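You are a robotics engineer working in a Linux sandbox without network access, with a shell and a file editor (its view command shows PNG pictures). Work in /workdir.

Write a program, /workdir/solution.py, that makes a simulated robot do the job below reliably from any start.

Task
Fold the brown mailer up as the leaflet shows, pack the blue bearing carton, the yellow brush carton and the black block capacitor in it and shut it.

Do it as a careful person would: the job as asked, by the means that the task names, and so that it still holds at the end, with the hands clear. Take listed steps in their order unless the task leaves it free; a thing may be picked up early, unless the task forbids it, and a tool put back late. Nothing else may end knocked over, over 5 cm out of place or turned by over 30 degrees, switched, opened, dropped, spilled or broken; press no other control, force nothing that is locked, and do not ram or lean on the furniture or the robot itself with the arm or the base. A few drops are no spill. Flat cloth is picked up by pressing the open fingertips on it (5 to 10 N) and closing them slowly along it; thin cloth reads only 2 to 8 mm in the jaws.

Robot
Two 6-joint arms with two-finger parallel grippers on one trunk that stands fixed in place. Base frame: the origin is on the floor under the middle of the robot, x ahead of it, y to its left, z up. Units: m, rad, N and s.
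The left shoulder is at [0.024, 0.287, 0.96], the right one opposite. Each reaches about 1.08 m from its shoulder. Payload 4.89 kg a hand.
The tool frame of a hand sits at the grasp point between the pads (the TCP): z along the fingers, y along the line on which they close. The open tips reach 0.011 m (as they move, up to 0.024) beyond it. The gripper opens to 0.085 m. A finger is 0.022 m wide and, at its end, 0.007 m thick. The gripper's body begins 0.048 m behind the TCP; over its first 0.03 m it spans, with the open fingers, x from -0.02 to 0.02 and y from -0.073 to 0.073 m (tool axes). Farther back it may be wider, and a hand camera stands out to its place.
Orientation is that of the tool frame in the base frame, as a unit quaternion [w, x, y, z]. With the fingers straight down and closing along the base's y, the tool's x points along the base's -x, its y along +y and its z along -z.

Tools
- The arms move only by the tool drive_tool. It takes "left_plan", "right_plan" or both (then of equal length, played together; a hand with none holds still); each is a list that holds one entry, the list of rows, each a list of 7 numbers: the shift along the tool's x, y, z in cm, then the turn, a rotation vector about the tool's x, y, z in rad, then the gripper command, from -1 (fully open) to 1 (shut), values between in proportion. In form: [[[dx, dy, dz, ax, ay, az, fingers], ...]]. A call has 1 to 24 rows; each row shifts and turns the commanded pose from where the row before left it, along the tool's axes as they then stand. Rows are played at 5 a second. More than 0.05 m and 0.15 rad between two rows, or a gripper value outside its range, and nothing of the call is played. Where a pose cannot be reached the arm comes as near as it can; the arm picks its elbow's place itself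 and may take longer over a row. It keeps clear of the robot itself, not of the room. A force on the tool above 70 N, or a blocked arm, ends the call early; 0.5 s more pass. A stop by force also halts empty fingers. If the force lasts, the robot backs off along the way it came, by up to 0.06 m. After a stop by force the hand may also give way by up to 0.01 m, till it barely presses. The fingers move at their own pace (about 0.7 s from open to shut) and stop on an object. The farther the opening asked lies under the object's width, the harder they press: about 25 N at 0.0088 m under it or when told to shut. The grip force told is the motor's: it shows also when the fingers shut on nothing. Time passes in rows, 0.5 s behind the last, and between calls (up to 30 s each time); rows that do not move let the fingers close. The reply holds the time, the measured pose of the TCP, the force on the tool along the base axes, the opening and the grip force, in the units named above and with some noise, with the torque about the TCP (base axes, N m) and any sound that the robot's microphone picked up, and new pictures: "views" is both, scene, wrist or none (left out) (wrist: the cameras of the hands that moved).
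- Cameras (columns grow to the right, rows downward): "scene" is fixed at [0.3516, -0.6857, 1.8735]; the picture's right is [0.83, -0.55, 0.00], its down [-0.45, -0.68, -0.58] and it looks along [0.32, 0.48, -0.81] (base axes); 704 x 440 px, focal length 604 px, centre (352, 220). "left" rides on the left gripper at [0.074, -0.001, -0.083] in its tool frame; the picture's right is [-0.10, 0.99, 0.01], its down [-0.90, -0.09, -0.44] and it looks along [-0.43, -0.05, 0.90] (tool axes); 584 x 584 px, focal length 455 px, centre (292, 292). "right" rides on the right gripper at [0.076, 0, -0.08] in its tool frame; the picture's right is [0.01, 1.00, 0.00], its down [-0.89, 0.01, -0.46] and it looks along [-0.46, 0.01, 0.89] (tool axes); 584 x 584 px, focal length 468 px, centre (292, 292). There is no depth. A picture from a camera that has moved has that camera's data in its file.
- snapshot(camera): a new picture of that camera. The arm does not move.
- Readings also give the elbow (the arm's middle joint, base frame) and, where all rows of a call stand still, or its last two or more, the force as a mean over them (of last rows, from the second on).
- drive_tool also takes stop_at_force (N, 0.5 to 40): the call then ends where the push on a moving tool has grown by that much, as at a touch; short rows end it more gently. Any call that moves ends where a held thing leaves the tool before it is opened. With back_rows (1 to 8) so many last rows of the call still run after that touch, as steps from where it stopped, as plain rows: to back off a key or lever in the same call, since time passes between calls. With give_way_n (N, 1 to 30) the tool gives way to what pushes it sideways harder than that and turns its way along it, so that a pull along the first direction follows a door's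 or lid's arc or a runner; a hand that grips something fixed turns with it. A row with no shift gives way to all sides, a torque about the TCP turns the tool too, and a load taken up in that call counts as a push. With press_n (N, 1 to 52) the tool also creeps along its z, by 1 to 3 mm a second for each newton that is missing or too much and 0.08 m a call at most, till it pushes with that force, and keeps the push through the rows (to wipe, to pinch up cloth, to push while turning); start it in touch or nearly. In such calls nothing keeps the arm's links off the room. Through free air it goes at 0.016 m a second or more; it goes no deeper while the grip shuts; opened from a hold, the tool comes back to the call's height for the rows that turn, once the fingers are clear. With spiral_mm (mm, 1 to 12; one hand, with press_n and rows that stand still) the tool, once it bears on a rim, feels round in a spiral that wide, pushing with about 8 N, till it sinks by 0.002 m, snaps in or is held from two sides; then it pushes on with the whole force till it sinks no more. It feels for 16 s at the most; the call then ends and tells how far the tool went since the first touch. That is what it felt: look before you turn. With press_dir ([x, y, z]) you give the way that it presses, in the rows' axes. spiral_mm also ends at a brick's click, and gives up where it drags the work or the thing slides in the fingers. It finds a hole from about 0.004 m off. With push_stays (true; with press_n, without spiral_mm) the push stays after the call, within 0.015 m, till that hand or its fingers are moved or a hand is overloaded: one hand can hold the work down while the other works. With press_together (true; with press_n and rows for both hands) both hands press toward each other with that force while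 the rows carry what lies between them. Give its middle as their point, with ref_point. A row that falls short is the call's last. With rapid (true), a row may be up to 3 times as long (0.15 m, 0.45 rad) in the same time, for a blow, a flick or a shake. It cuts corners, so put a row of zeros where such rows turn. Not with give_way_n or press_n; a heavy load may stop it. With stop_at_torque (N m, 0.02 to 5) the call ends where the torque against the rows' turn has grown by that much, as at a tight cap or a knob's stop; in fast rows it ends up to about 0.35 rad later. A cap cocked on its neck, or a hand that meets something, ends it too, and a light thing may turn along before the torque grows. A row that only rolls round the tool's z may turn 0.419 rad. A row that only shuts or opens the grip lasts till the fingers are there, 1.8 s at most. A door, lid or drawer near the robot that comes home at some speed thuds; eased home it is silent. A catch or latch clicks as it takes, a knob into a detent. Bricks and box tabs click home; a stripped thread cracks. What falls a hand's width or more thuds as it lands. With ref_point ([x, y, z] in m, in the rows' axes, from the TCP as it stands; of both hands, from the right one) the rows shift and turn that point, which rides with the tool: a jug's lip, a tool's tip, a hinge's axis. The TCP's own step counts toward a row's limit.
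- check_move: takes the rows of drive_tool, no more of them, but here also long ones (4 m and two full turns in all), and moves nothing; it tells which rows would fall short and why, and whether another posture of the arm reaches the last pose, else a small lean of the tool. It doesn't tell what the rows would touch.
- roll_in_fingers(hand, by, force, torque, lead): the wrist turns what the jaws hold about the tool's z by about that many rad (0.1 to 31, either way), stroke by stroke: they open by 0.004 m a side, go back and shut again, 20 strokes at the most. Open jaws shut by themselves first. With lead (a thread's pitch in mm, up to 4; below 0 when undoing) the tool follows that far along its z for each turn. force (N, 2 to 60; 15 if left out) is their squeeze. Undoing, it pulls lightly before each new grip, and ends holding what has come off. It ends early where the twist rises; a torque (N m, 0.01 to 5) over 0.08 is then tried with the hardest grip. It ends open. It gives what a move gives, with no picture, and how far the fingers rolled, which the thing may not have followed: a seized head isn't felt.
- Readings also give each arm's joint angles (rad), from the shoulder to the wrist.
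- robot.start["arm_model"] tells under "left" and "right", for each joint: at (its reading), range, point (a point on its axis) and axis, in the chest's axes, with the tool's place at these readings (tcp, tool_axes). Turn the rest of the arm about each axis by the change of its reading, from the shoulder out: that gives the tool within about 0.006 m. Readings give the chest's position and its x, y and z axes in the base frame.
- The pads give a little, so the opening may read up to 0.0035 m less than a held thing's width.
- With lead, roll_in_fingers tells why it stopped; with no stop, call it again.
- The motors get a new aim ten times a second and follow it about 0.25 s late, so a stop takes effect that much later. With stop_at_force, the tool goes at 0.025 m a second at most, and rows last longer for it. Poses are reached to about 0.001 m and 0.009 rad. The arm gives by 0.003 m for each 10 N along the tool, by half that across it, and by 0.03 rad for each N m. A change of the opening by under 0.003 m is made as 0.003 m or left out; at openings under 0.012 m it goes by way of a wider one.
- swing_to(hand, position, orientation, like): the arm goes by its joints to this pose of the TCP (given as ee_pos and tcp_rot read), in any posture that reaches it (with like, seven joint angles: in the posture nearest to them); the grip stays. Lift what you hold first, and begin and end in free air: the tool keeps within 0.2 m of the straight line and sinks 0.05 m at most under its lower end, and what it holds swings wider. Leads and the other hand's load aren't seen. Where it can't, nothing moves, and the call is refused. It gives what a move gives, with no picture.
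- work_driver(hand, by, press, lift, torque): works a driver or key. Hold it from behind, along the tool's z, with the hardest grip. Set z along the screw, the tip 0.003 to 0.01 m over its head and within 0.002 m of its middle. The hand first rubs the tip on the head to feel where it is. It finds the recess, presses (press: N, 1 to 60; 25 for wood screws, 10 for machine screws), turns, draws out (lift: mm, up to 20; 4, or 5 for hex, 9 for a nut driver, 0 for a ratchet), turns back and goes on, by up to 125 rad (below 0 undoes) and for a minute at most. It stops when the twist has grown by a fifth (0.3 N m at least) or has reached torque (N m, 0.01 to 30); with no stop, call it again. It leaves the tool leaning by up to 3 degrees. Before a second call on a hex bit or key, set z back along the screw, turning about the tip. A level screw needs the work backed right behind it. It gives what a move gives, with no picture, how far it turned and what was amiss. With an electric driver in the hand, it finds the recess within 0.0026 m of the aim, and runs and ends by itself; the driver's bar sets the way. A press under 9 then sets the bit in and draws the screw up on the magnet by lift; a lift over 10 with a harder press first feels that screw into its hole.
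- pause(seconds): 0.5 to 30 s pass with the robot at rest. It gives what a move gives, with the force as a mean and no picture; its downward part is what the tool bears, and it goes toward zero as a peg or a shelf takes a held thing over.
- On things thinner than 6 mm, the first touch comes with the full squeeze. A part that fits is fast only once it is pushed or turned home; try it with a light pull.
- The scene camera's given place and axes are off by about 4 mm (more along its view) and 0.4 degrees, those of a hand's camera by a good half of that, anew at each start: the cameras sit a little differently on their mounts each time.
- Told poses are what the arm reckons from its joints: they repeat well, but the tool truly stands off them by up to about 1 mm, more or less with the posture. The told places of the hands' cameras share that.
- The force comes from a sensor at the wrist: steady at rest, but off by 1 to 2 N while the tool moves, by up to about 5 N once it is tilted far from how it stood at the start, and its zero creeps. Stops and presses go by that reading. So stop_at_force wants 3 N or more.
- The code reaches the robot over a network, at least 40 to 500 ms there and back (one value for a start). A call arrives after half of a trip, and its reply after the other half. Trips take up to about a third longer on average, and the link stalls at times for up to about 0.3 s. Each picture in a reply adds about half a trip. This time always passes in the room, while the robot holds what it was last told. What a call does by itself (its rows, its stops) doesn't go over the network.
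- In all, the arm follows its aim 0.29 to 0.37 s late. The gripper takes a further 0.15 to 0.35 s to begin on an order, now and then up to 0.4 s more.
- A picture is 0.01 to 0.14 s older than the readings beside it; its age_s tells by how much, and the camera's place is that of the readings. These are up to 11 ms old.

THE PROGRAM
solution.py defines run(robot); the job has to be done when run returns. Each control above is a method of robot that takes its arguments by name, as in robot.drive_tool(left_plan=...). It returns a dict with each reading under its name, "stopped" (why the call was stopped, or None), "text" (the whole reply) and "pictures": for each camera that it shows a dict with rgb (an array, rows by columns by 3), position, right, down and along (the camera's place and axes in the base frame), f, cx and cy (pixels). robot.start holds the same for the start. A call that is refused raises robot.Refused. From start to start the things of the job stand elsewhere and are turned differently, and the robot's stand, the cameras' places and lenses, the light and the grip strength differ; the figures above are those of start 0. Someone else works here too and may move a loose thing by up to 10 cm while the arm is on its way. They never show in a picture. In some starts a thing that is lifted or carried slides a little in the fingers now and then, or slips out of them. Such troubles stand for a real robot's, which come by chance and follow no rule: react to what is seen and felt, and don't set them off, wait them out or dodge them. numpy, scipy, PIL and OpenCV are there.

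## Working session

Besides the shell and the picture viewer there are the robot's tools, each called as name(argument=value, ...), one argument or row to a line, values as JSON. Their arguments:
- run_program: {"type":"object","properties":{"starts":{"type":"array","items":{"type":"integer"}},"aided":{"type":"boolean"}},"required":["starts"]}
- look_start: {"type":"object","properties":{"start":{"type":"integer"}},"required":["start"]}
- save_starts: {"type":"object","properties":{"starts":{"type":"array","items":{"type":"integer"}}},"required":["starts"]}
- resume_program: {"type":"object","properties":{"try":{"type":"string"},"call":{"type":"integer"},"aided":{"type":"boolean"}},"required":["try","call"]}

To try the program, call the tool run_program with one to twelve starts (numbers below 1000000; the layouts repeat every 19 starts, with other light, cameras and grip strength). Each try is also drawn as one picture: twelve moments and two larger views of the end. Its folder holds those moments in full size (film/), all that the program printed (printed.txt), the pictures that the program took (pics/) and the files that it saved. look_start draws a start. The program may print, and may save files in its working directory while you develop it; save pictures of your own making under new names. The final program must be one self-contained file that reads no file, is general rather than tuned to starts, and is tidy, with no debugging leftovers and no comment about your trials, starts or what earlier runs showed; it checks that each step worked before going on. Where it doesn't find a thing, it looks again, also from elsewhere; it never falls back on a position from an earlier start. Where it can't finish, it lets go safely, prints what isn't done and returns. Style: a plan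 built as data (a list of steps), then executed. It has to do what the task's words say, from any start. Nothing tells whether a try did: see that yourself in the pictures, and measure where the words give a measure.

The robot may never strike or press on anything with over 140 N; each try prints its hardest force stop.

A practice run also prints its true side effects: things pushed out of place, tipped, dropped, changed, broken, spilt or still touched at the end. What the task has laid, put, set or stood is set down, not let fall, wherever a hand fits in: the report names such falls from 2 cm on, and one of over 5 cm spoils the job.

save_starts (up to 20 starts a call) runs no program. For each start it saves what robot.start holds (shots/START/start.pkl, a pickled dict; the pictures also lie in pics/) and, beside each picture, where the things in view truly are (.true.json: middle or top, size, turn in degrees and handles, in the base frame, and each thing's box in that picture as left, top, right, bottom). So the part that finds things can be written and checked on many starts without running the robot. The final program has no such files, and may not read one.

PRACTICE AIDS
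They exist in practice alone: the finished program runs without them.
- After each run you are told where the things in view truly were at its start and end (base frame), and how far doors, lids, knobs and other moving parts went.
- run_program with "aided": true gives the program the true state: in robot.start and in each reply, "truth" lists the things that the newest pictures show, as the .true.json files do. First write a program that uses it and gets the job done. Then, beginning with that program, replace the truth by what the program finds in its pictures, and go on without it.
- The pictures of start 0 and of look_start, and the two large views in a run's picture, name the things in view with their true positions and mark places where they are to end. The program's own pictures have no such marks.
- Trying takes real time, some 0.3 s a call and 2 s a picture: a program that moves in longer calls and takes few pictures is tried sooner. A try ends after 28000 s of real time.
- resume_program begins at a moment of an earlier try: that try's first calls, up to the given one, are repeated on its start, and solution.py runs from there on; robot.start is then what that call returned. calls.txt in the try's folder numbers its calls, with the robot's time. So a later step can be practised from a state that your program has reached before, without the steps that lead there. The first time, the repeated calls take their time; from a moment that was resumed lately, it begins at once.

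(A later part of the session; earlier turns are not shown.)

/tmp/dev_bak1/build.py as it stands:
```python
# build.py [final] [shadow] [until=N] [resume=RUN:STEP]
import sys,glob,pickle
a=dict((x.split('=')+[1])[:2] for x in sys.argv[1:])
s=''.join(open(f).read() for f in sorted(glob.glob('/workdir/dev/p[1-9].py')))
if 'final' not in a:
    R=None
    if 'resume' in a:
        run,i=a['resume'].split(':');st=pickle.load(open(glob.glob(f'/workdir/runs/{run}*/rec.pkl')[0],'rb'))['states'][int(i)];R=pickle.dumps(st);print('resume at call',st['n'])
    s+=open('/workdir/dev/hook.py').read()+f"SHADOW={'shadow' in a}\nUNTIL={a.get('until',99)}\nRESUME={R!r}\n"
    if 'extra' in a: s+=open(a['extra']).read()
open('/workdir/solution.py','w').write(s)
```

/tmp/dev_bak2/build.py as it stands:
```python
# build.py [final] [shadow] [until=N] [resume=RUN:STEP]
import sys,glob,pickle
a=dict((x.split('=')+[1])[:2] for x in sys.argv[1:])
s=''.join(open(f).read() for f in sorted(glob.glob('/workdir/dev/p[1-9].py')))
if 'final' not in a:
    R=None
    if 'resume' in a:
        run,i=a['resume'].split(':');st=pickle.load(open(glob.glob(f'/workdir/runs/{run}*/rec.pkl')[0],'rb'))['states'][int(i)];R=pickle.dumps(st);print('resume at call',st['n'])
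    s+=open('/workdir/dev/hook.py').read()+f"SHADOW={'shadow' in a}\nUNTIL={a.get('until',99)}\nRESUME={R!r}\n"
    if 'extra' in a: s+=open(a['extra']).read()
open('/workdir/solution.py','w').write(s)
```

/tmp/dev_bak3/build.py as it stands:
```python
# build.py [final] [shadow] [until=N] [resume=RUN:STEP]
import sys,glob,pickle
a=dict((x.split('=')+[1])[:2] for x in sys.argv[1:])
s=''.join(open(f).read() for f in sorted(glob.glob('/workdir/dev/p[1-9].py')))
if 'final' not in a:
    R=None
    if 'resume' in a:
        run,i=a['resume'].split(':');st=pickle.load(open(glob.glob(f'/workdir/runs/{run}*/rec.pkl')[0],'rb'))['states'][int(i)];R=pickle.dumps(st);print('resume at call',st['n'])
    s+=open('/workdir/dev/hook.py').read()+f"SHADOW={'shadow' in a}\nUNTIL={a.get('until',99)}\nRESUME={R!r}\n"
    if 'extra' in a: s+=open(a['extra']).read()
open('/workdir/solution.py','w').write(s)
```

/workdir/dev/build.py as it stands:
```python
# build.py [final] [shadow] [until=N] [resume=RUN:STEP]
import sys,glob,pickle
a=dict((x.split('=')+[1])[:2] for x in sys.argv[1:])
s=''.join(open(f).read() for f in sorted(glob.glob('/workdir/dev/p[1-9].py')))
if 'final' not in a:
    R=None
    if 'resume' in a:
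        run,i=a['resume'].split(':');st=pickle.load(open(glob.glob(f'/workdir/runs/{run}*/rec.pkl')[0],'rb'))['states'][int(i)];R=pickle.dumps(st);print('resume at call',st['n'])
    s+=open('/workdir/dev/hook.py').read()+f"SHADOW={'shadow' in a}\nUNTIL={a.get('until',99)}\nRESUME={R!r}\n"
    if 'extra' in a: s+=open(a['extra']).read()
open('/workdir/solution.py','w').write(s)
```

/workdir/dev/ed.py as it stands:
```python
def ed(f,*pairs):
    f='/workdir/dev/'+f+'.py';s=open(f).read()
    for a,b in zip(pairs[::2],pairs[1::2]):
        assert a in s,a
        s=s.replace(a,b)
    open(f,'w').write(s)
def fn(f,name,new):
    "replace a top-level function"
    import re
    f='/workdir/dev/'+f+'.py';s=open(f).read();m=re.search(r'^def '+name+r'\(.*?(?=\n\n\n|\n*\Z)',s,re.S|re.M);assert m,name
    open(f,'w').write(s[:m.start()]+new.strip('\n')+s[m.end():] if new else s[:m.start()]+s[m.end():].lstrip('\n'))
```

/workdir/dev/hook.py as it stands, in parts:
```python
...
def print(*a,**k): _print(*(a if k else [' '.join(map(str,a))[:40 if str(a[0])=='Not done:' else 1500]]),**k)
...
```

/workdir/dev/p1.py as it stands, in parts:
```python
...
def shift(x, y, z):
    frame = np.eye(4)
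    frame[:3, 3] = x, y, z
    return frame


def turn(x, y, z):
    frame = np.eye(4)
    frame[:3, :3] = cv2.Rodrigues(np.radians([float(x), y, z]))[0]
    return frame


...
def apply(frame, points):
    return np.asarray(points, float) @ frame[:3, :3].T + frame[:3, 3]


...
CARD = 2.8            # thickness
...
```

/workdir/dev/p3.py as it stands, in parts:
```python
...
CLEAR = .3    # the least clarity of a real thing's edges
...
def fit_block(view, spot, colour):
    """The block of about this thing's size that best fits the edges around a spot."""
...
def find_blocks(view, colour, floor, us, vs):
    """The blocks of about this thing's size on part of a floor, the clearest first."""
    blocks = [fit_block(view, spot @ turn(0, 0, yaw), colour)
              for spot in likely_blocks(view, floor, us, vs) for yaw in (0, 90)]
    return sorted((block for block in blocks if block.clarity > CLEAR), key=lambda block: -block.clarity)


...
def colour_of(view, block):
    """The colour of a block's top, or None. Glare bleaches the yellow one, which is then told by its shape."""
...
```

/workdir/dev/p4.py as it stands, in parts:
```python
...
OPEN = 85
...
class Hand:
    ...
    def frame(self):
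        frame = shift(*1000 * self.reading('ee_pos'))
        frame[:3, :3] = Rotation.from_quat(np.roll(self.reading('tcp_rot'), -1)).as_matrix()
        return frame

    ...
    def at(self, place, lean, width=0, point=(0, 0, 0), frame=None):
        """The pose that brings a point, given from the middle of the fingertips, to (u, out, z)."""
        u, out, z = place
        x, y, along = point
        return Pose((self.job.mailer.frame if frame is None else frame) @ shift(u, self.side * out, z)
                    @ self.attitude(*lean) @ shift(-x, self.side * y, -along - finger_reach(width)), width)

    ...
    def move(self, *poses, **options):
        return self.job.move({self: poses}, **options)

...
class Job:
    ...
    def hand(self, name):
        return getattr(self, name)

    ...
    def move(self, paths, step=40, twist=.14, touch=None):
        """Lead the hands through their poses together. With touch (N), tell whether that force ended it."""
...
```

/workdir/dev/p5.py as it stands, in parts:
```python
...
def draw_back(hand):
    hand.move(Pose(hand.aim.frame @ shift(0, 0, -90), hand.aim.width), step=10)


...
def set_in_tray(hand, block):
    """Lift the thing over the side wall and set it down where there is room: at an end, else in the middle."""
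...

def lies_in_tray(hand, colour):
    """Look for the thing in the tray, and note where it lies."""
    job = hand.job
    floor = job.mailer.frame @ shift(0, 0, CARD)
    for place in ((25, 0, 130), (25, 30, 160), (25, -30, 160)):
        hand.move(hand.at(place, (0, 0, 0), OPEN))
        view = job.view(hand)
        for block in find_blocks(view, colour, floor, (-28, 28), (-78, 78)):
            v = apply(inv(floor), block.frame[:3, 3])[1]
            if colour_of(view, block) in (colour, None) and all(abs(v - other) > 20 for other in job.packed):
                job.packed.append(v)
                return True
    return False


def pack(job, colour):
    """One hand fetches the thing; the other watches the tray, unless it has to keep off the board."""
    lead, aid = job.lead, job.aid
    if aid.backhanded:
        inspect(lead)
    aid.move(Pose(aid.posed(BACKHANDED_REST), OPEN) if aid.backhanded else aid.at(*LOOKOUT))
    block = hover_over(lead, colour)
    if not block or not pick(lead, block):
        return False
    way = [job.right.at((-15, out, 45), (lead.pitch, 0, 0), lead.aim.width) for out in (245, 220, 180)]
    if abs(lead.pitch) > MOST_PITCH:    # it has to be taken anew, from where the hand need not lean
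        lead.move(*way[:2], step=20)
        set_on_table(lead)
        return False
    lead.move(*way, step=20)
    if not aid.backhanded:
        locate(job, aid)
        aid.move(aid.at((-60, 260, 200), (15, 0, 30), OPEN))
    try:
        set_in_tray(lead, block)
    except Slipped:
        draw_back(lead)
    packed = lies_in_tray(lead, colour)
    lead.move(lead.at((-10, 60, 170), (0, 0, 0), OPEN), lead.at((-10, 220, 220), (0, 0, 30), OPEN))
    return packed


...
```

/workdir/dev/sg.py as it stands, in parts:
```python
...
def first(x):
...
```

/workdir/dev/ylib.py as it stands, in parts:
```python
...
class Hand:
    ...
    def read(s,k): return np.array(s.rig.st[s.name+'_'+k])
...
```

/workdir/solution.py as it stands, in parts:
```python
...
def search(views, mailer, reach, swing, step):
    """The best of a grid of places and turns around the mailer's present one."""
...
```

```bash
cd /workdir && cat dev/p3.py dev/p4.py
```

```text
# ---------------------------------------------------------------- seeing the table and the things

BOARD_HEIGHT = 9.5
THING_HEIGHT = 16
ROUGH_SIZES = {'yellow': (56, 36.5), 'black': (46.5, 32), 'blue': (44, 44)}
SIZE_DOUBT = .15
CLEAR = .3    # the least clarity of a real thing's edges

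Block = namedtuple('Block', 'frame length width clarity')


def plane(frame, us, vs, z):
    """A grid of places in a frame."""
    return apply(frame, np.stack(np.meshgrid(us, vs, z, indexing='ij'), -1)[:, :, 0])


def brownness(view, places, mailer=None):
    """0 where the table shows and 1 on card or wood; NaN where the hand or the given mailer is in the way."""
    hidden = view.hidden | (cv2.dilate(coverage(view, mailer.panel_frames()), np.ones((9, 9))) if mailer else 0)
    card, table = view.camera.card[0], view.camera.table[0]
    pixels = view.pixels(places)
    seen = view.shows(pixels) & (sample(np.uint8(hidden), pixels) == 0)
    return np.where(seen, (sample(view.tint, pixels)[..., 0] - table) / (card - table), np.nan)


def find_table_edge(views, mailer):
    """A frame on the table's front edge, before the mailer, with u pointing into the table; or None."""
    us, vs = np.arange(-290, 70, 2), np.arange(-450, 330, 6)
    lines = []
    for yaw in np.arange(-20, 20.1, .5):
        frame = standing(*mailer.frame[:3, 3], yaw)
        brown = np.hstack([brownness(view, plane(frame, us, vs, 0), mailer) for view in views])
        ends = (brown[:-8] > .3) & (brown[3:-5] > .25) & (brown[5:-3] < .25) & (brown[8:] < .25)
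        lines.append((ends.sum(1).max(), frame @ shift(us[4 + ends.sum(1).argmax()], 0, 0)))
    score, edge = max(lines, key=lambda line: line[0])
    return edge if score > 15 else None


def find_board_edge(view, mailer, edge):
    """Where the board begins in the table's front part, as v in the frame of the table's edge; or None."""
    vs = np.arange(-120, -480, -3)
    wood = brownness(view, plane(edge, np.arange(10, 215, 3), vs, BOARD_HEIGHT), mailer) > .75
    board = cv2.morphologyEx(np.uint8(wood), cv2.MORPH_OPEN, np.ones((4, 4))).sum(0) > 3
    return vs[board.argmax()] if board.any() else None


def shades(view, places):
    """Logarithmic colours at a grid of places, in which a step is the same in light and in shadow."""
    pixels = view.pixels(places)
    seen = view.shows(pixels) & (sample(np.uint8(view.hidden), pixels) == 0)
    return np.where(seen[..., None], np.log(sample(view.colour, pixels) + 10), np.nan)


def hues(view, places):
    """Brown, from table (0) to card (1); cool, from yellow (below 0) to blue; and lightness."""
    shade = shades(view, places)
    odd, warm = shade[..., ::2] - shade[..., 1:2] - view.camera.table, view.camera.card - view.camera.table
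    return odd @ warm / norm(warm) ** 2, odd @ (-warm[1], warm[0]) / norm(warm), shade[..., 1]


def ground(view, places):
    """Where the bare table shows, and where wood or card."""
    brown, cool, _ = hues(view, places)
    return (abs(brown) < .3) & (abs(cool) < .12), (brown > .7) & (abs(cool + .1) < .22)


def likely_blocks(view, floor, us, vs):
    """Frames on this part of a floor that have straight edges on four sides, the clearest first."""
    middle = floor @ shift(np.mean(us), np.mean(vs), 0)
    radius = np.hypot(np.ptp(us), np.ptp(vs)) / 2 + 35
    line = np.arange(-radius, radius, 2)
    to_one_side = np.uint8(np.arange(-34, 35, 2) > 12)[:, None]
    found = []
    for yaw in range(0, 90, 6):
        frame = middle @ turn(0, 0, yaw)
        plan = shades(view, plane(frame, line, line, THING_HEIGHT))
        sides = []
        for quarter in range(4):
            steps = np.nan_to_num(norm(np.gradient(np.rot90(plan, quarter), axis=0), axis=-1))
            sides.append(np.rot90(cv2.dilate(cv2.erode(steps, np.ones((1, 10))), to_one_side), -quarter))
        score = cv2.GaussianBlur(np.prod(np.maximum(sides, 0), 0) ** .25, (0, 0), 2)
        for i, j in np.argwhere((score == cv2.dilate(score, np.ones((15, 15)))) & (score > .06)):
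            spot = frame @ shift(line[i], line[j], 0)
            u, v, _ = apply(inv(floor), spot[:3, 3])
            if us[0] < u < us[1] and vs[0] < v < vs[1]:
                found.append((score[i, j], spot))
    spots = []
    for _, spot in sorted(found, key=lambda entry: -entry[0]):
        spots += [spot] if all(distance(spot, better) > 20 for better in spots) else []
    return spots[:15]


def side_profile(view, facing, reaches, span):
    """How clearly a block's straight side shows at each of these distances ahead of a frame."""
    outermost = 0 if apply(inv(facing), view.frame[:3, 3])[0] > reaches.mean() else THING_HEIGHT
    blur = max(1, 2 * view.grain(facing[:3, 3]))

    def lines(beyond, z):
        return plane(facing, reaches + beyond, np.linspace(-.35, .35, 15) * span, z)

    profile = 0
    for z in (THING_HEIGHT, outermost):
        steps = norm(shades(view, lines(blur, z)) - shades(view, lines(-blur, z)), axis=-1)
        profile += np.sort(np.nan_to_num(steps))[:, 2] ** .5 / 2
    bare_inside = np.any(ground(view, lines(-1.5 - blur, THING_HEIGHT)), 0).mean(1)
    bare_outside = np.any(ground(view, lines(1.5 + blur, outermost)), 0).mean(1)
    return profile ** 2 * (.2 + .8 * bare_outside) * (1 - .5 * bare_inside)


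def fit_span(view, frame, usual, across, play):
    """Two opposite sides about this far apart along a frame's u: their middle, their distance, their clarity."""
    reaches = usual / 2 + np.arange(-play, play + .1, .5)
    pairs = np.outer(*(side_profile(view, frame @ turn(0, 0, yaw), reaches, across) for yaw in (0, 180)))
    pairs *= abs(np.add.outer(reaches, reaches) / usual - 1) < SIZE_DOUBT
    ahead, behind = (reaches[i] for i in np.unravel_index(pairs.argmax(), pairs.shape))
    return (ahead - behind) / 2, ahead + behind, pairs.max() ** .5


def fit_block(view, spot, colour):
    """The block of about this thing's size that best fits the edges around a spot."""
    def fitted(frame, play):
        length, width = ROUGH_SIZES[colour]
        middle, sizes, clarity = zip(fit_span(view, frame, length, width, play),
                                     fit_span(view, frame @ turn(0, 0, 90), width, length, play))
        return Block(frame @ shift(*middle, 0), *sizes, np.prod(clarity) ** .5)

    for yaws, play in ((range(-6, 7, 2), 18), (range(-4, 5), 7), (range(-2, 3), 6)):
        block = max((fitted(spot @ turn(0, 0, yaw), play) for yaw in yaws), key=lambda fit: fit.clarity)
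        spot = block.frame
    return block


def find_blocks(view, colour, floor, us, vs):
    """The blocks of about this thing's size on part of a floor, the clearest first."""
    blocks = [fit_block(view, spot @ turn(0, 0, yaw), colour)
              for spot in likely_blocks(view, floor, us, vs) for yaw in (0, 90)]
    return sorted((block for block in blocks if block.clarity > CLEAR), key=lambda block: -block.clarity)


def ring(block, margin, z):
    """Places all round a block, this far outside its sides."""
    rim = np.pad(np.zeros((7, 7), bool), 1, constant_values=True)
    us, vs = (np.linspace(-1, 1, 9) * (size / 2 + margin) for size in (block.length, block.width))
    return plane(block.frame, us, vs, z)[rim][None]


def colour_of(view, block):
    """The colour of a block's top, or None. Glare bleaches the yellow one, which is then told by its shape."""
    brown, cool, light = np.nanmedian(hues(view, ring(block, -3, THING_HEIGHT)), (1, 2))
    lighter = light - np.nanmedian(hues(view, ring(block, 15, THING_HEIGHT / 2))[2])
    bleached = lighter > .15 and block.length > 1.38 * block.width
    if brown < -.1 and cool > .15:
        return 'blue'
    return 'yellow' if cool < -.3 or bleached else 'black' if lighter < -.2 and cool > 0 else None


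def find_thing(view, colour, table):
    """The thing of this colour on the board or on the table around it, or None."""
    for block in find_blocks(view, colour, table @ shift(0, 0, BOARD_HEIGHT), (0, 460), (-230, 170)):
        on_table, on_wood = np.mean(ground(view, ring(block, 15, THING_HEIGHT / 2)), (1, 2))
        if colour_of(view, block) == colour and on_table + on_wood > .5:
            lower = BOARD_HEIGHT if on_table > 3 * on_wood else 0
            return fit_block(view, block.frame @ shift(0, 0, -lower), colour)
    return None


# ---------------------------------------------------------------- moving

OPEN = 85
FINGER_HALF_WIDTH = 10.4
TIP_THICKNESS = 4.3
FINGERS_DOWN = np.diag([-1., 1., -1., 1.])
ROWS_PER_CALL = 24
UPPER_ARM, FOREARM = 425, 392
WRIST_ASIDE, WRIST_AHEAD, WRIST_TO_GRASP = 134, 100, 242

Pose = namedtuple('Pose', 'frame width')


class Blocked(Trouble):
    """An arm has touched something in the room."""


class Slipped(Exception):
    """What a hand held has left its fingers."""


def finger_reach(width):
    """How far the fingertips stand beyond the grasp point at this opening."""
    return np.sqrt(57.5 ** 2 - (width / 2 - 5.7) ** 2) - 33


def moved(pose, motion):
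    return Pose(motion @ pose.frame, pose.width)


class Hand:
    def __init__(self, job, name):
        self.job, self.name = job, name
        self.side = 1 if name == 'left' else -1
        self.arm = job.robot.start['arm_model'][name]
        self.chest = 1000 * np.array(job.robot.start['chest position'])
        self.shoulder = self.chest + 1000 * np.array(self.arm['point'][0])
        self.aim = Pose(self.frame, OPEN)
        self.holds = None
        self.swung = None    # the front wall's fold and the base's pitch, while it grips that wall

    def reading(self, key):
        return np.asarray(self.job.state[f'{self.name}_{key}'], float)

    @property
    def frame(self):
        frame = shift(*1000 * self.reading('ee_pos'))
        frame[:3, :3] = Rotation.from_quat(np.roll(self.reading('tcp_rot'), -1)).as_matrix()
        return frame

    @property
    def width(self):
        return 1000 * float(self.reading('width'))

    @property
    def joints(self):
        return np.degrees(self.reading('joint angles'))

    @property
    def pitch(self):
        """How far the hand is aimed to lean about the line on which its fingers close."""
        return -np.degrees(np.arcsin(self.aim.frame[2, 0]))

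    @property
    def backhanded(self):
        """Whether the shoulder is turned round, so that the arm reaches the table only at full stretch."""
        return abs(self.joints[0]) > 90

    @property
    def grips_something(self):
        return self.width > self.aim.width + 1.2

    @property
    def other(self):
        return self.job.right if self is self.job.left else self.job.left

    def attitude(self, forward, inward, spin):
        """Fingers down, leaning forward and inward; spin takes the camera round to the outer side."""
        return turn(-self.side * inward, -forward, 0) @ turn(0, 0, -self.side * spin) @ FINGERS_DOWN

    def at(self, place, lean, width=0, point=(0, 0, 0), frame=None):
        """The pose that brings a point, given from the middle of the fingertips, to (u, out, z)."""
        u, out, z = place
        x, y, along = point
        return Pose((self.job.mailer.frame if frame is None else frame) @ shift(u, self.side * out, z)
                    @ self.attitude(*lean) @ shift(-x, self.side * y, -along - finger_reach(width)), width)

    def above(self, height, spot, lean, width):
        """The pose that has the fingertips' lowest corner at this height over the table."""
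        up = self.attitude(*lean)[2]
        corner = FINGER_HALF_WIDTH * abs(up[0]) + (width / 2 + TIP_THICKNESS) * abs(up[1])
        return self.at((*spot, height + corner), lean, width)

    def by(self, u, out, z, width=None):
        """The present aim, shifted along the mailer's axes."""
        step = self.job.mailer.frame[:3, :3] @ (u, self.side * out, z)
        return Pose(shift(*step) @ self.aim.frame, self.aim.width if width is None else width)

    def outward(self, place):
        """The level direction from the shoulder to a place."""
        away = (place - self.shoulder)[:2]
        return away / norm(away)

    def posed(self, joints):
        """The tool's frame at these joint angles."""
        frame = shift(*self.chest)
        for point, axis, change in zip(self.arm['point'], self.arm['axis'], joints - np.degrees(self.arm['at'])):
            frame = frame @ turn_about(1000 * np.array(point), change * np.array(axis))
        tool = shift(*1000 * np.array(self.arm['tcp']))
        tool[:3, :3] = np.transpose(self.arm['tool_axes'])
        return frame @ tool

    def overreach(self, frame):
        """How much too far out a tool frame lies for the arm; below 0 if it is too near."""
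        wrist = apply(frame, (0, 0, -WRIST_TO_GRASP)) - self.shoulder
        aside = np.degrees(np.arcsin(min(1, WRIST_ASIDE / norm(wrist[:2]))))
        heading = bearing(wrist) + aside * np.sign(self.shoulder[1]) * (-1 if self.backhanded else 1)
        lean = bearing((-frame[2, 2], frame[:2, 2] @ (cos(heading), sin(heading))))
        out, up = norm(wrist[:2]) * cos(aside) - WRIST_AHEAD * cos(lean), wrist[2] - WRIST_AHEAD * sin(lean)
        farthest = np.sqrt(max(0, (UPPER_ARM + FOREARM - 3) ** 2 - up ** 2))
        nearest = UPPER_ARM + np.sqrt(max(0, FOREARM ** 2 - (up + 27) ** 2)) if self.backhanded else 0
        return out - np.clip(out, nearest, farthest)

    def leant_into_reach(self, pose, near_work):
        """The pose, leant about the fingertips until the arm reaches it; close over the work it may not lean."""
        tips = apply(pose.frame, (0, 0, finger_reach(pose.width)))
        limit = np.clip((tips[2] - self.job.mailer.frame[2, 3] - 115) / 2, 0, 40) if near_work else 40
        lean, frame = 0, pose.frame
        for _ in range(8 if self.overreach(frame) else 0):
            lean = np.clip(lean + np.degrees(self.overreach(frame) / WRIST_TO_GRASP), -limit, limit)
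            frame = turn_about(tips, (0, -lean, 0)) @ pose.frame
        return Pose(frame, pose.width)

    def way_into_reach(self, pose):
        """The level shift that brings a pose within the arm's reach."""
        return shift(*-self.overreach(pose.frame) * self.outward(apply(pose.frame, (0, 0, -WRIST_TO_GRASP))), 0)

    def finger_corners(self):
        """Boxes around the fingers and the palm, which hide part of the hand's own picture."""
        inner, tip = self.width / 2 - 2, finger_reach(self.width) + 2
        boxes = [[(x, side * y, z) for x in (-14, 14) for y, z in
                  ((inner, tip), (inner + 18, tip), (inner, -50), (inner + 45, -50), (inner + 45, -30))]
                 for side in (-1, 1)]
        palm = [(x, y, -45) for x in (-20, 22) for y in (-70, 70)]
        return [apply(self.frame, box) for box in (*boxes, palm)]

    def waypoints(self, poses, step, twist):
        """The way through these poses, in rows of at most step mm and twist rad."""
        way, last = [], self.aim
        for pose in poses:
            rotation = rotation_between(last.frame, pose.frame)
            opening = pose.width - last.width
            count = 1 + int(max(distance(last.frame, pose.frame) / step, norm(rotation) / twist,
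                                abs(opening) / max(step, 3)))
            for part in np.arange(1, count + 1) / count:
                frame = (shift(*part * (pose.frame - last.frame)[:3, 3]) @ last.frame
                         @ turn(*np.degrees(part * rotation)))
                way.append(Pose(frame, last.width + opening * (part if abs(opening) > 7 else 1)))
            last = pose
        return way

    def rows(self, way):
        """The rows of drive_tool for these waypoints; the last one becomes the aim."""
        rows = []
        for pose in way:
            step = (inv(self.aim.frame) @ pose.frame)[:3, 3] / 10
            rotation = rotation_between(self.aim.frame, pose.frame)
            rows.append([float(x) for x in (*step, *rotation, 1 - 2 * np.clip(pose.width / OPEN, 0, 1))])
            self.aim = pose
        return rows

    def move(self, *poses, **options):
        return self.job.move({self: poses}, **options)

    def swing(self, joints):
        """Go to these joint angles, through free air."""
        frame = self.posed(joints)
        self.job.state = self.job.robot.swing_to(
            hand=self.name, position=(frame[:3, 3] / 1000).tolist(), like=np.radians(joints).tolist(),
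            orientation=np.roll(Rotation.from_matrix(frame[:3, :3]).as_quat(), 1).tolist())
        self.aim = Pose(self.frame, self.aim.width)
        if self.job.state['stopped'] or 'leant on' in self.job.state['text']:
            raise Blocked('something stands in the way of an arm')
        if abs(self.joints - joints).max() > 10:
            raise Trouble('the arm has taken another posture')

    def jaws(self, width):
        self.move(Pose(self.aim.frame, width), step=2 * OPEN)


class Job:
    """The robot, its latest readings and what is known about the work."""

    def __init__(self, robot):
        self.robot, self.state = robot, robot.start
        self.cameras = {name: Camera(name) for name in ('scene', 'left', 'right')}
        self.hands = self.left, self.right = Hand(self, 'left'), Hand(self, 'right')
        self.lead, self.aid = self.right, self.left    # where either hand would do, the lead works and the aid holds
        self.mailer = self.table = None
        self.clicks = 0
        self.packed = []    # v of the things in the tray

    @property
    def holds_mailer(self):
        return any(hand.holds == 'mailer' for hand in self.hands)

    def hand(self, name):
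        return getattr(self, name)

    def view(self, hand=None):
        """A new picture from a hand's camera, or else from the scene camera."""
        name = hand.name if hand else 'scene'
        picture = self.robot.snapshot(camera=name)['pictures'][name]
        return View(self.cameras[name], picture, hand.finger_corners() if hand else ())

    def look(self, *hands):
        return [self.view(), *map(self.view, hands)]

    def wait(self, seconds):
        self.state = self.robot.pause(seconds=seconds)

    def reachable_ways(self, paths, step, twist):
        """Ways of equal length for the hands. Out of reach, a hand leans, or else the held mailer comes to it."""
        if self.aid.backhanded:
            paths = {hand: paths.get(hand, [hand.aim]) for hand in self.hands}
            step, twist = min(step, 12), min(twist, .05)
        ways = {hand: hand.waypoints(poses, step, twist) for hand, poses in paths.items()}
        reachable, slid = {hand: [] for hand in ways}, np.eye(4)
        for row in range(max(map(len, ways.values()))):
            poses = {hand: hand.leant_into_reach(moved(way[:row + 1][-1], slid), self.holds_mailer)
                     for hand, way in ways.items()}
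            slide = np.eye(4)
            if self.aid.backhanded and self.holds_mailer:
                slide = self.aid.way_into_reach(poses[self.aid])
            slid = slide @ slid
            for hand, pose in poses.items():
                reachable[hand].append(moved(pose, slide))
        self.mailer = self.mailer and self.mailer._replace(frame=slid @ self.mailer.frame)
        return reachable

    def move(self, paths, step=40, twist=.14, touch=None):
        """Lead the hands through their poses together. With touch (N), tell whether that force ended it."""
        ways = self.reachable_ways(paths, step, twist)
        count = max(map(len, ways.values()))
        options = {'stop_at_force': touch} if touch else {}
        done = 0
        while done < count:
            plans = {f'{hand.name}_plan': [hand.rows(way[done:done + ROWS_PER_CALL])] for hand, way in ways.items()}
            backing_off = 'leant on' in self.state['text']
            self.state = self.robot.drive_tool(**plans, **options)
            text, stopped = self.state['text'], self.state['stopped']
            self.clicks += text.count('click')
            cut_short = re.search(r'(?:stopped in|out of reach.*?) row (\d+).*', text)
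            done += int(cut_short[1]) if cut_short else ROWS_PER_CALL
            due = {hand: ways[hand][:done][-1] if hand in ways else hand.aim for hand in self.hands}
            for hand in self.hands if stopped else ways if cut_short else ():
                hand.aim = Pose(hand.frame, due[hand].width)
            self.check_holds()
            if 'leant on' in text and not backing_off or 'was blocked' in text:
                raise Blocked('something stands in the way of an arm')
            if 'left the tool' in text:
                self.move({hand: [pose] for hand, pose in due.items()}, step=4)    # card only shifted under a finger
            elif stopped and touch:
                return True
            elif stopped or cut_short and max(distance(hand.frame, due[hand].frame) for hand in ways) > 8:
                raise Trouble(cut_short[0] if cut_short else stopped)
            elif cut_short and done < count:
                return self.move({hand: way[done:] for hand, way in ways.items()}, step, twist, touch)
        return False

    def check_holds(self):
        for hand in self.hands:
            if hand.holds and not hand.grips_something:
                hand.holds = None
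                raise Slipped()
```

```bash
cd /workdir && cat dev/ed.py && cat > /tmp/e1.py <<'EOF'
import sys
sys.path.insert(0,'dev')
from ed import *
fn('p3','find_blocks','''def find_blocks(view, colour, floor, us, vs, least=CLEAR):
    """The blocks of about this thing's size on part of a floor, the clearest first."""
    blocks = [fit_block(view, spot @ turn(0, 0, yaw), colour)
              for spot in likely_blocks(view, floor, us, vs) for yaw in (0, 90)]
    return sorted((block for block in blocks if block.clarity > least), key=lambda block: -block.clarity)
''')
fn('p5','lies_in_tray','''def lies_in_tray(hand, colour, least_clarity):
    """Look for the thing in the tray, and note where it lies. Where its edges are faint, its colour must be plain."""
    job = hand.job
    floor = job.mailer.frame @ shift(0, 0, CARD)
    for place in ((25, 0, 130), (25, 30, 160), (25, -30, 160)):
        hand.move(hand.at(place, (0, 0, 0), OPEN))
        view = job.view(hand)
        for block in find_blocks(view, colour, floor, (-28, 28), (-78, 78), least_clarity):
            v = apply(inv(floor), block.frame[:3, 3])[1]
            matching = (colour, None) if block.clarity > CLEAR else (colour,)
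            if colour_of(view, block) in matching and all(abs(v - other) > 20 for other in job.packed):
                job.packed.append(v)
                return True
    return False
''')
ed('p5','''    try:
        set_in_tray(lead, block)
    except Slipped:
        draw_back(lead)
    packed = lies_in_tray(lead, colour)
''','''    try:
        set_in_tray(lead, block)
        packed = lies_in_tray(lead, colour, CLEAR) or lies_in_tray(lead, colour, CLEAR / 2)
    except Slipped:
        draw_back(lead)
        packed = lies_in_tray(lead, colour, CLEAR)
''')
EOF
sed -n 1,40p dev/t_tray.py
```

```text
def ed(f,*pairs):
    f='/workdir/dev/'+f+'.py';s=open(f).read()
    for a,b in zip(pairs[::2],pairs[1::2]):
        assert a in s,a
        s=s.replace(a,b)
    open(f,'w').write(s)
def fn(f,name,new):
    "replace a top-level function"
    import re
    f='/workdir/dev/'+f+'.py';s=open(f).read();m=re.search(r'^def '+name+r'\(.*?(?=\n\n\n|\n*\Z)',s,re.S|re.M);assert m,name
    open(f,'w').write(s[:m.start()]+new.strip('\n')+s[m.end():] if new else s[:m.start()]+s[m.end():].lstrip('\n'))
exec(open('/workdir/dev/lib.py').read())
ims=[]
for a in sys.argv[1:]:
    run,back=a.split(':')
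    for r in list(recs(run,'tray'))[-1 if int(back) else 0:]:
      for k in range(int(back),-1,-1):
        p=r['pics'][0].split('_');v=views_of({**r,'pics':[f'{p[0]}_{p[1]}_{int(p[2])-k}']})[0];im=bgr(v);c=r['step'].split()[2];floor=r['mailer'][0]@shift(0,0,CARD)
        for b in find_blocks(v,c,floor,(-28,28),(-78,78)):
            print(r['id'],k,c,apply(inv(floor),b.frame[:3,3]),b[1:3],round(b.clarity,2),colour_of(v,b))
            cv2.polylines(im,[np.int32(v.pixels(apply(b.frame,[(x*b.length/2,y*b.width/2,THING_HEIGHT) for x,y in((1,1),(1,-1),(-1,-1),(-1,1))])))],True,(0,0,255),1)
        ims.append(im)
show(ims,3,380)
```

```bash
cd /workdir && python3 /tmp/e1.py && python3 dev/build.py final && python3 - <<'EOF'
import ast,re
s=open('solution.py').read()
t=ast.parse(s)
print(len(s.splitlines()), max(map(len,s.splitlines())))
names=[n.name for n in ast.walk(t) if isinstance(n,(ast.FunctionDef,ast.ClassDef))]
for n in t.body:
    if isinstance(n,ast.Assign):
        for tg in n.targets:
            names+=[x.id for x in ast.walk(tg) if isinstance(x,ast.Name)]
for n in names:
    if len(re.findall(r'\b'+n+r'\b',s))<2: print('unused',n)
print([l for l in s.splitlines() if re.search(r'\b(open\(|pickle|truth|trial|start \d|run \d|layout|debug|TODO)',l)])
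EOF
sed -n 1,400p solution.py
```

```text
1638 120
unused run
[]
"""Fold a flat mailer into a box, pack three things in it and shut it.

Lengths are in mm and angles in degrees. Places are given in the mailer's frame:
u runs from the middle of its base toward the lid, v to the left and z up from the
table. For a hand, "out" stands for v toward its own side, so that one path serves
both hands. The plan is the list PLAN at the end of the file.
"""
import re
from collections import namedtuple

import cv2
import numpy as np
from numpy.linalg import inv, norm
from scipy.optimize import least_squares
from scipy.spatial.transform import Rotation


class Trouble(Exception):
    """The job cannot go on."""


# ---------------------------------------------------------------- geometry

def sin(angle):
    return np.sin(np.radians(angle))


def cos(angle):
    return np.cos(np.radians(angle))


def bearing(vector):
    return np.degrees(np.arctan2(vector[1], vector[0]))


def shift(x, y, z):
    frame = np.eye(4)
    frame[:3, 3] = x, y, z
    return frame


def turn(x, y, z):
    frame = np.eye(4)
    frame[:3, :3] = cv2.Rodrigues(np.radians([float(x), y, z]))[0]
    return frame


def turn_about(pivot, rotation):
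    return shift(*pivot) @ turn(*rotation) @ shift(*np.negative(pivot))


def standing(x, y, z, yaw):
    return shift(x, y, z) @ turn(0, 0, yaw)


def apply(frame, points):
    return np.asarray(points, float) @ frame[:3, :3].T + frame[:3, 3]


def rotation_between(first, second):
    """Rotation vector (rad) from one frame to another, in the axes of the first."""
    return Rotation.from_matrix(first[:3, :3].T @ second[:3, :3]).as_rotvec()


def distance(first, second):
    return norm(first[:3, 3] - second[:3, 3])


# ---------------------------------------------------------------- the mailer's shape

CARD = 2.8            # thickness
CORE = CARD / 2       # the creases lie this deep in the card
WALL_CREASE = 41.5    # |u| of the front and back walls
SIDE_CREASE = 98.4    # |v| of the side walls
EAR_CREASE = 94.9
WING_CREASE = 86.5
HEIGHT = 71.0         # of the walls, from crease to crease
LID_DEPTH = 79.4
TUCK_DEPTH = 64.0

Panel = namedtuple('Panel', 'parent pivot axis outline')


def cut_pattern():
    """The panels of the flat blank, each with the crease that joins it to its parent."""
    def across(*half):
        return [*half, *((u, -v) for u, v in reversed(half))]

    def along(*half):
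        return [*half, *((-u, v) for u, v in reversed(half))]

    def panel(parent, pivot, axis, outline, side=1):
        return Panel(parent, np.array([pivot[0], side * pivot[1], 0]), side * np.array([*axis, 0]),
                     np.array([(u, side * v, 0) for u, v in outline], float))

    panels = {
        'base': panel(None, (0, 0), (1, 0), across((-41.5, 98.4), (41.5, 98.4))),
        'front': panel('base', (-WALL_CREASE, 0), (0, 1),
                       across((-41.5, 96), (-112.7, 96), (-112.7, 10.5), (-105, 7.4), (-102, 1))),
        'back': panel('base', (WALL_CREASE, 0), (0, -1), across((41.5, 96), (112.6, 96))),
        'lid': panel('back', (112.6, 0), (0, -1), across((112.6, 88), (192, 88))),
        'tuck': panel('lid', (192, 0), (0, -1),
                      across((192, 83), (237, 83), (248, 80), (256, 72), (259, 61))),
    }
    ear = [(44.5, 94.9), (44.5, 129), (48, 132.7), (95, 132.7), (110.3, 108), (111, 94.9)]
    wing = [(115, 86.5), (118.5, 105), (127, 122), (137, 137), (149, 149.7), (159, 149.7), (167, 142),
            (186.5, 86.5)]
    for name, side in (('left', 1), ('right', -1)):
        for part, parent, crease, outline in (
                ('front ear', 'front', EAR_CREASE, [(-u, v) for u, v in ear]),
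                ('back ear', 'back', EAR_CREASE, ear),
                ('outer', 'base', SIDE_CREASE, along((43, 98.4), (43, 170.5))),
                ('rim', f'{name} outer', 169.3, along((39, 169.3), (39, 176))),
                ('inner', f'{name} rim', 176, along((39, 176), (36, 246), (9.5, 246), (9.5, 248.5))),
                ('wing', 'lid', WING_CREASE, wing)):
            panels[f'{name} {part}'] = panel(parent, (0, crease), (1, 0), outline, side)
    return panels


def edge_marks(spacing=4):
    """Points along the edges of all panels: the panel's number, the point and the edge's direction."""
    marks = []
    for number, panel in enumerate(PANELS.values()):
        for start, end in zip(panel.outline, np.roll(panel.outline, -1, 0)):
            length = norm(end - start)
            count = int(length / spacing)
            marks += [(number, start + (end - start) * (i + .5) / count, (end - start) / length)
                      for i in range(count)]
    return map(np.array, zip(*marks))


def lies_on(panel, point):
    return cv2.pointPolygonTest(np.float32(panel.outline[:, :2]), point[:2], True) > -.1


PANELS = cut_pattern()
MARK_PANEL, MARK_POINT, MARK_DIRECTION = edge_marks()
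MARK_TOUCHES = [[name for name, panel in PANELS.items() if lies_on(panel, point)] for point in MARK_POINT]


class Mailer(namedtuple('Mailer', 'frame folds')):
    """Where the mailer stands and how far each of its creases is folded."""

    def folded(self, folds):
        return Mailer(self.frame, {**self.folds, **folds})

    def moved(self, u, v, z, yaw):
        return Mailer(self.frame @ standing(u, v, z, yaw), self.folds)

    def panel_frames(self):
        frames = {None: self.frame @ shift(0, 0, CORE)}
        for name, panel in PANELS.items():
            frames[name] = frames[panel.parent] @ turn_about(panel.pivot, panel.axis * self.folds[name])
        return np.array([frames[name] for name in PANELS])


FLAT = dict.fromkeys(PANELS, 0.)


def on_panels(frames, panels, points):
    """Base-frame places of points that are given on the flat blank."""
    return np.einsum('nij,nj->ni', frames[panels, :3, :3], points) + frames[panels, :3, 3]


# ---------------------------------------------------------------- seeing the mailer

Outline = namedtuple('Outline', 'panel point pixel normal')


class Camera:
    """What has been learnt about one camera."""

    def __init__(self, name):
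        self.name = name
        self.correction = np.zeros(6)
        self.doubt = np.array([2.5, 2.5, 3.5, .25, .25, .25]) * (1.7 if name == 'scene' else 1)
        self.card = np.array([.18, -.3])    # tints, as log(red / green) and log(blue / green)
        self.table = np.array([-.18, -.2])


class View:
    """One picture, with the means to relate it to places in the room."""

    def __init__(self, camera, picture, in_the_way=()):
        self.camera = camera
        self.raw = np.asarray(picture['rgb'], np.float32)
        self.colour = cv2.GaussianBlur(self.raw, (0, 0), 1) + 2
        self.tint = np.log(self.colour[..., ::2] / self.colour[..., 1:2])
        self.shape = self.raw.shape[:2]
        self.focal = picture['f']
        self.centre = np.array([picture['cx'], picture['cy']]) - .5
        self.told = shift(*1000 * np.asarray(picture['position']))
        self.told[:3, :3] = np.transpose([picture[axis] for axis in ('right', 'down', 'along')])
        hidden = np.zeros(self.shape, np.uint8)
        for corners in in_the_way:
            cv2.fillConvexPoly(hidden, cv2.convexHull(np.int32(self.pixels(corners))), 1)
        self.hidden = hidden > 0

    @property
    def frame(self):
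        return self.told @ shift(*self.camera.correction[:3]) @ turn(*self.camera.correction[3:])

    def pixels(self, places):
        seen = apply(inv(self.frame), places)
        return self.centre + self.focal * seen[..., :2] / np.maximum(seen[..., 2:], 20)

    def grain(self, places):
        """The length that one pixel covers at these places."""
        return np.maximum(apply(inv(self.frame), places)[..., 2], 20) / self.focal

    def shows(self, pixels, margin=0):
        return ((pixels >= margin) & (pixels <= np.subtract(self.shape[::-1], 1 + margin))).all(-1)


def sample(image, pixels):
    """Image values at a two-dimensional array of pixels."""
    if not pixels.size:
        return np.zeros(pixels.shape[:2] + image.shape[2:], image.dtype)
    return cv2.remap(image, pixels.astype(np.float32), None, cv2.INTER_LINEAR,
                     borderMode=cv2.BORDER_REPLICATE)


def coverage(view, frames):
    """The pixels that the mailer covers."""
    mask = np.zeros(view.shape, np.uint8)
    for frame, panel in zip(frames, PANELS.values()):
        for face in (-CORE, 0, CORE):
            corners = view.pixels(apply(frame, panel.outline + (0, 0, face)))
            cv2.fillPoly(mask, [np.int32(corners * 8)], 1, shift=3)
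    return mask


def outline_of(view, mailer):
    """The marks that lie on the mailer's silhouette, with their outward normals in the picture."""
    frames = mailer.panel_frames()

    def pixels(points):
        return view.pixels(on_panels(frames, MARK_PANEL, points))

    middle = pixels(MARK_POINT)
    across = (pixels(MARK_POINT + MARK_DIRECTION) - middle)[:, ::-1] * (1, -1)
    across /= norm(across, axis=1, keepdims=True) + 1e-9
    thickness = pixels(MARK_POINT + (0, 0, 1)) - middle
    mask = coverage(view, frames)
    parts = []
    for normal in (across, -across):
        point = MARK_POINT + np.sign((thickness * normal).sum(1))[:, None] * (0, 0, CORE)
        pixel = pixels(point)
        covered = sample(mask, pixel[:, None] + np.array([[-3], [2], [5]]) * normal[:, None])
        keep = (covered == (1, 0, 0)).all(1) & view.shows(pixel, 6)
        parts.append((MARK_PANEL[keep], point[keep], pixel[keep], normal[keep]))
    return Outline(*map(np.concatenate, zip(*parts)))


def card_on_table(inside, outside):
    """How much a pair of tints looks like card, lit or shaded, beside the table top; from 0 to 1."""
    redder, bluer = np.moveaxis(inside - outside, -1, 0)
    return np.clip((redder - .12) / .14, 0, 1) * np.clip((.2 - bluer) / .12, 0, 1)


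def find_edges(view, outline, span):
    """Move each point of the outline onto the card's edge within span pixels, or leave it out."""
    offsets = np.arange(-span - 3, span + 4)
    across = outline.pixel[:, None] + offsets[:, None] * outline.normal[:, None]
    tint, colour = sample(view.tint, across), sample(view.colour, across)
    redness = colour[..., 0] - colour[..., 1] * np.exp((view.camera.card + view.camera.table)[0] / 2)
    slope = redness[:, 2:-4] - redness[:, 4:-2]
    likeness = card_on_table(tint[:, :-6], tint[:, 6:]) * view.shows(across[:, 3:-3], 3)
    rows, best = np.arange(len(slope)), 1 + (slope * likeness)[:, 1:-1].argmax(1)
    before, peak, after = (slope[rows, best + i] for i in (-1, 0, 1))
    keep = (likeness[rows, best] > .5) & (peak >= np.maximum(before, after))
    offset = best - span + (after - before) / (4 * peak - 2 * before - 2 * after + 1e-6)
    found = outline._replace(pixel=outline.pixel + offset[:, None] * outline.normal)
    return Outline(*(part[keep] for part in found))


def misfit(view, frames, edges):
    """How far the edges lie from the model, in units of what can be expected of the picture."""
    places = on_panels(frames, edges.panel, edges.point)
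    return ((view.pixels(places) - edges.pixel) * edges.normal).sum(1) / np.hypot(.5, .5 / view.grain(places))


def flanks(view, mailer, apart):
    """Places just inside and just outside the silhouette."""
    outline = outline_of(view, mailer)
    places = on_panels(mailer.panel_frames(), outline.panel, outline.point)
    outward = apart * outline.normal @ view.frame[:3, :2].T
    return np.array([places - outward, places + outward])


def search(views, mailer, reach, swing, step):
    """The best of a grid of places and turns around the mailer's present one."""
    line = np.arange(-reach, reach + 1, step)
    grid = np.array([(x, y, 0) for x in line for y in line if np.hypot(x, y) <= reach], np.float32)
    yaws = np.linspace(-swing, swing, 2 * round(swing / step * 2.5) + 1)
    score = np.zeros((len(yaws), len(grid)))
    for view in views:
        for row, yaw in zip(score, yaws):
            places = flanks(view, mailer.moved(0, 0, 0, yaw), step * .8)[:, ::4]
            inside, outside = view.pixels(grid[:, None] + places[:, None])
            likeness = card_on_table(sample(view.tint, inside), sample(view.tint, outside))
            row += (likeness * view.shows(inside) * view.shows(outside)).sum(1)
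    best_yaw, best_place = np.unravel_index(score.argmax(), score.shape)
    return Mailer(shift(*grid[best_place]) @ mailer.frame @ turn(0, 0, yaws[best_yaw]), mailer.folds)


def refine(views, mailer, loose=(), height_doubt=1e-3, calibrate=False):
    """Fit the mailer's place and its loose folds, and if asked the cameras too, to the edges seen."""
    cameras = list({view.camera.name: view.camera for view in views}.values()) if calibrate else []

    def changed(x):
        for camera, correction in zip(cameras, x[4 + len(loose):].reshape(-1, 6)):
            camera.correction = correction * camera.doubt
        folds = {name: mailer.folds[name] + 3 * more for name, more in zip(loose, x[4:])}
        return mailer.moved(*x[:4] * (6, 6, height_doubt, 3)).folded(folds)

    def residuals(x):
        frames = changed(x).panel_frames()
        off = np.concatenate([misfit(view, frames, found) for view, found in zip(views, edges)])
        return np.concatenate([.4 * np.sign(off) * np.sqrt(slack * np.log1p(off ** 2 / slack)), x])

    x = np.concatenate([np.zeros(4 + len(loose)), *(camera.correction / camera.doubt for camera in cameras)])
    for span, slack in ((12, 25), (6, 6), (3, 2)):
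        now = changed(x)
        edges = [find_edges(view, outline_of(view, now), 2 + int(span / view.grain(now.frame[:3, 3])))
                 for view in views]
        x = least_squares(residuals, x, method='lm', xtol=1e-4, ftol=1e-4).x
    return changed(x)


def agreement(views, mailer):
    """The number of points of the mailer's outline at which the pictures show its edge."""
    frames = mailer.panel_frames()
    return sum(int((abs(misfit(view, frames, find_edges(view, outline_of(view, mailer), 5))) < 2.5).sum())
               for view in views)


def learn_tints(view, mailer):
    """Take the tints of card and table, as this camera shows them, from beside the mailer's edges."""
    edges = find_edges(view, outline_of(view, mailer), 8)
    if len(edges.pixel) > 20:
        tints = sample(view.tint, edges.pixel[:, None] + np.array([[-6], [6]]) * edges.normal[:, None])
        view.camera.card, view.camera.table = np.median(tints, 0)


def unobscured(view, frames, places):
    """Which of these places no panel hides from the camera."""
    clear = np.ones(len(places), bool)
    for frame, panel in zip(inv(frames), PANELS.values()):
        eye, ends = apply(frame, view.frame[:3, 3]), apply(frame, places)
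        for i in np.flatnonzero(clear & (ends[:, 2] * np.sign(eye[2]) < -CARD)):
            clear[i] = not lies_on(panel, eye + (ends[i] - eye) * eye[2] / (eye[2] - ends[i, 2]))
    return clear


def edge_evidence(view, frames, marks):
    """How far the picture shows edges of any kind at these marks; those without one count against it."""
    places, ahead = (on_panels(frames, MARK_PANEL[marks], MARK_POINT[marks] + step * MARK_DIRECTION[marks])
                     for step in (0, 1))
    pixels = view.pixels(places)
    across = (view.pixels(ahead) - pixels)[:, ::-1] * (1, -1)
    length = norm(across, axis=1) + 1e-9
    line = pixels[:, None] + np.arange(-3, 4)[:, None] * (across.T / length).T[:, None]
    profile = np.log(sample(view.colour, line) + 10)
    contrast = norm(profile[:, 2:] - profile[:, :-2], axis=-1).max(1)
    seen = view.shows(pixels) & ~sample(np.uint8(view.hidden), line).any(1) & unobscured(view, frames, places)
    return (length * (np.minimum(contrast / .2, 1) - .6))[seen].sum()


def scan_fold(views, mailer, name):
    """The mailer with one crease at the angle at which the pictures show the edges of the panels it moves."""
    moved = []
    for part, panel in PANELS.items():
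        moved += [part] if part == name or panel.parent in moved else []
    sharp = [len(parts) == 1 or mailer.folds[parts[-1]] > 45 for parts in MARK_TOUCHES]
    marks = np.isin(list(PANELS), moved)[MARK_PANEL] & sharp
    angles = np.arange(-6, 121, 1.5)
    scores = np.zeros(len(angles))
    for view in views:
        card, table = (norm(view.tint - tint, axis=-1) < .12 for tint in (view.camera.card, view.camera.table))
        worth_covering = (card - 2. * table) / 60
        for i, angle in enumerate(angles):
            frames = mailer.folded({name: angle}).panel_frames()
            scores[i] += edge_evidence(view, frames, marks) + worth_covering[coverage(view, frames) > 0].sum()
    return mailer.folded({name: angles[np.convolve(scores, (1, 2, 1), 'same').argmax()]})


def track(views, mailer, measure=(), held=False):
    """The mailer as these pictures show it, starting from what was known of it."""
    loose = sorted({'back', 'lid', 'tuck', *measure}) if mailer.folds['back'] else ()
    near = refine(views, mailer, loose)
    far = refine(views, search(views, mailer, *((24, 10) if held else (120, 30)), 6), loose)
    mailer = far if agreement(views, far) > 1.25 * agreement(views, near) else near
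    for name in measure:
        mailer = scan_fold(views, mailer, name)
    return mailer


# ---------------------------------------------------------------- seeing the table and the things
```

```bash
cd /workdir && cp solution.py dev/final_077.py
```

```text
(no output)
```

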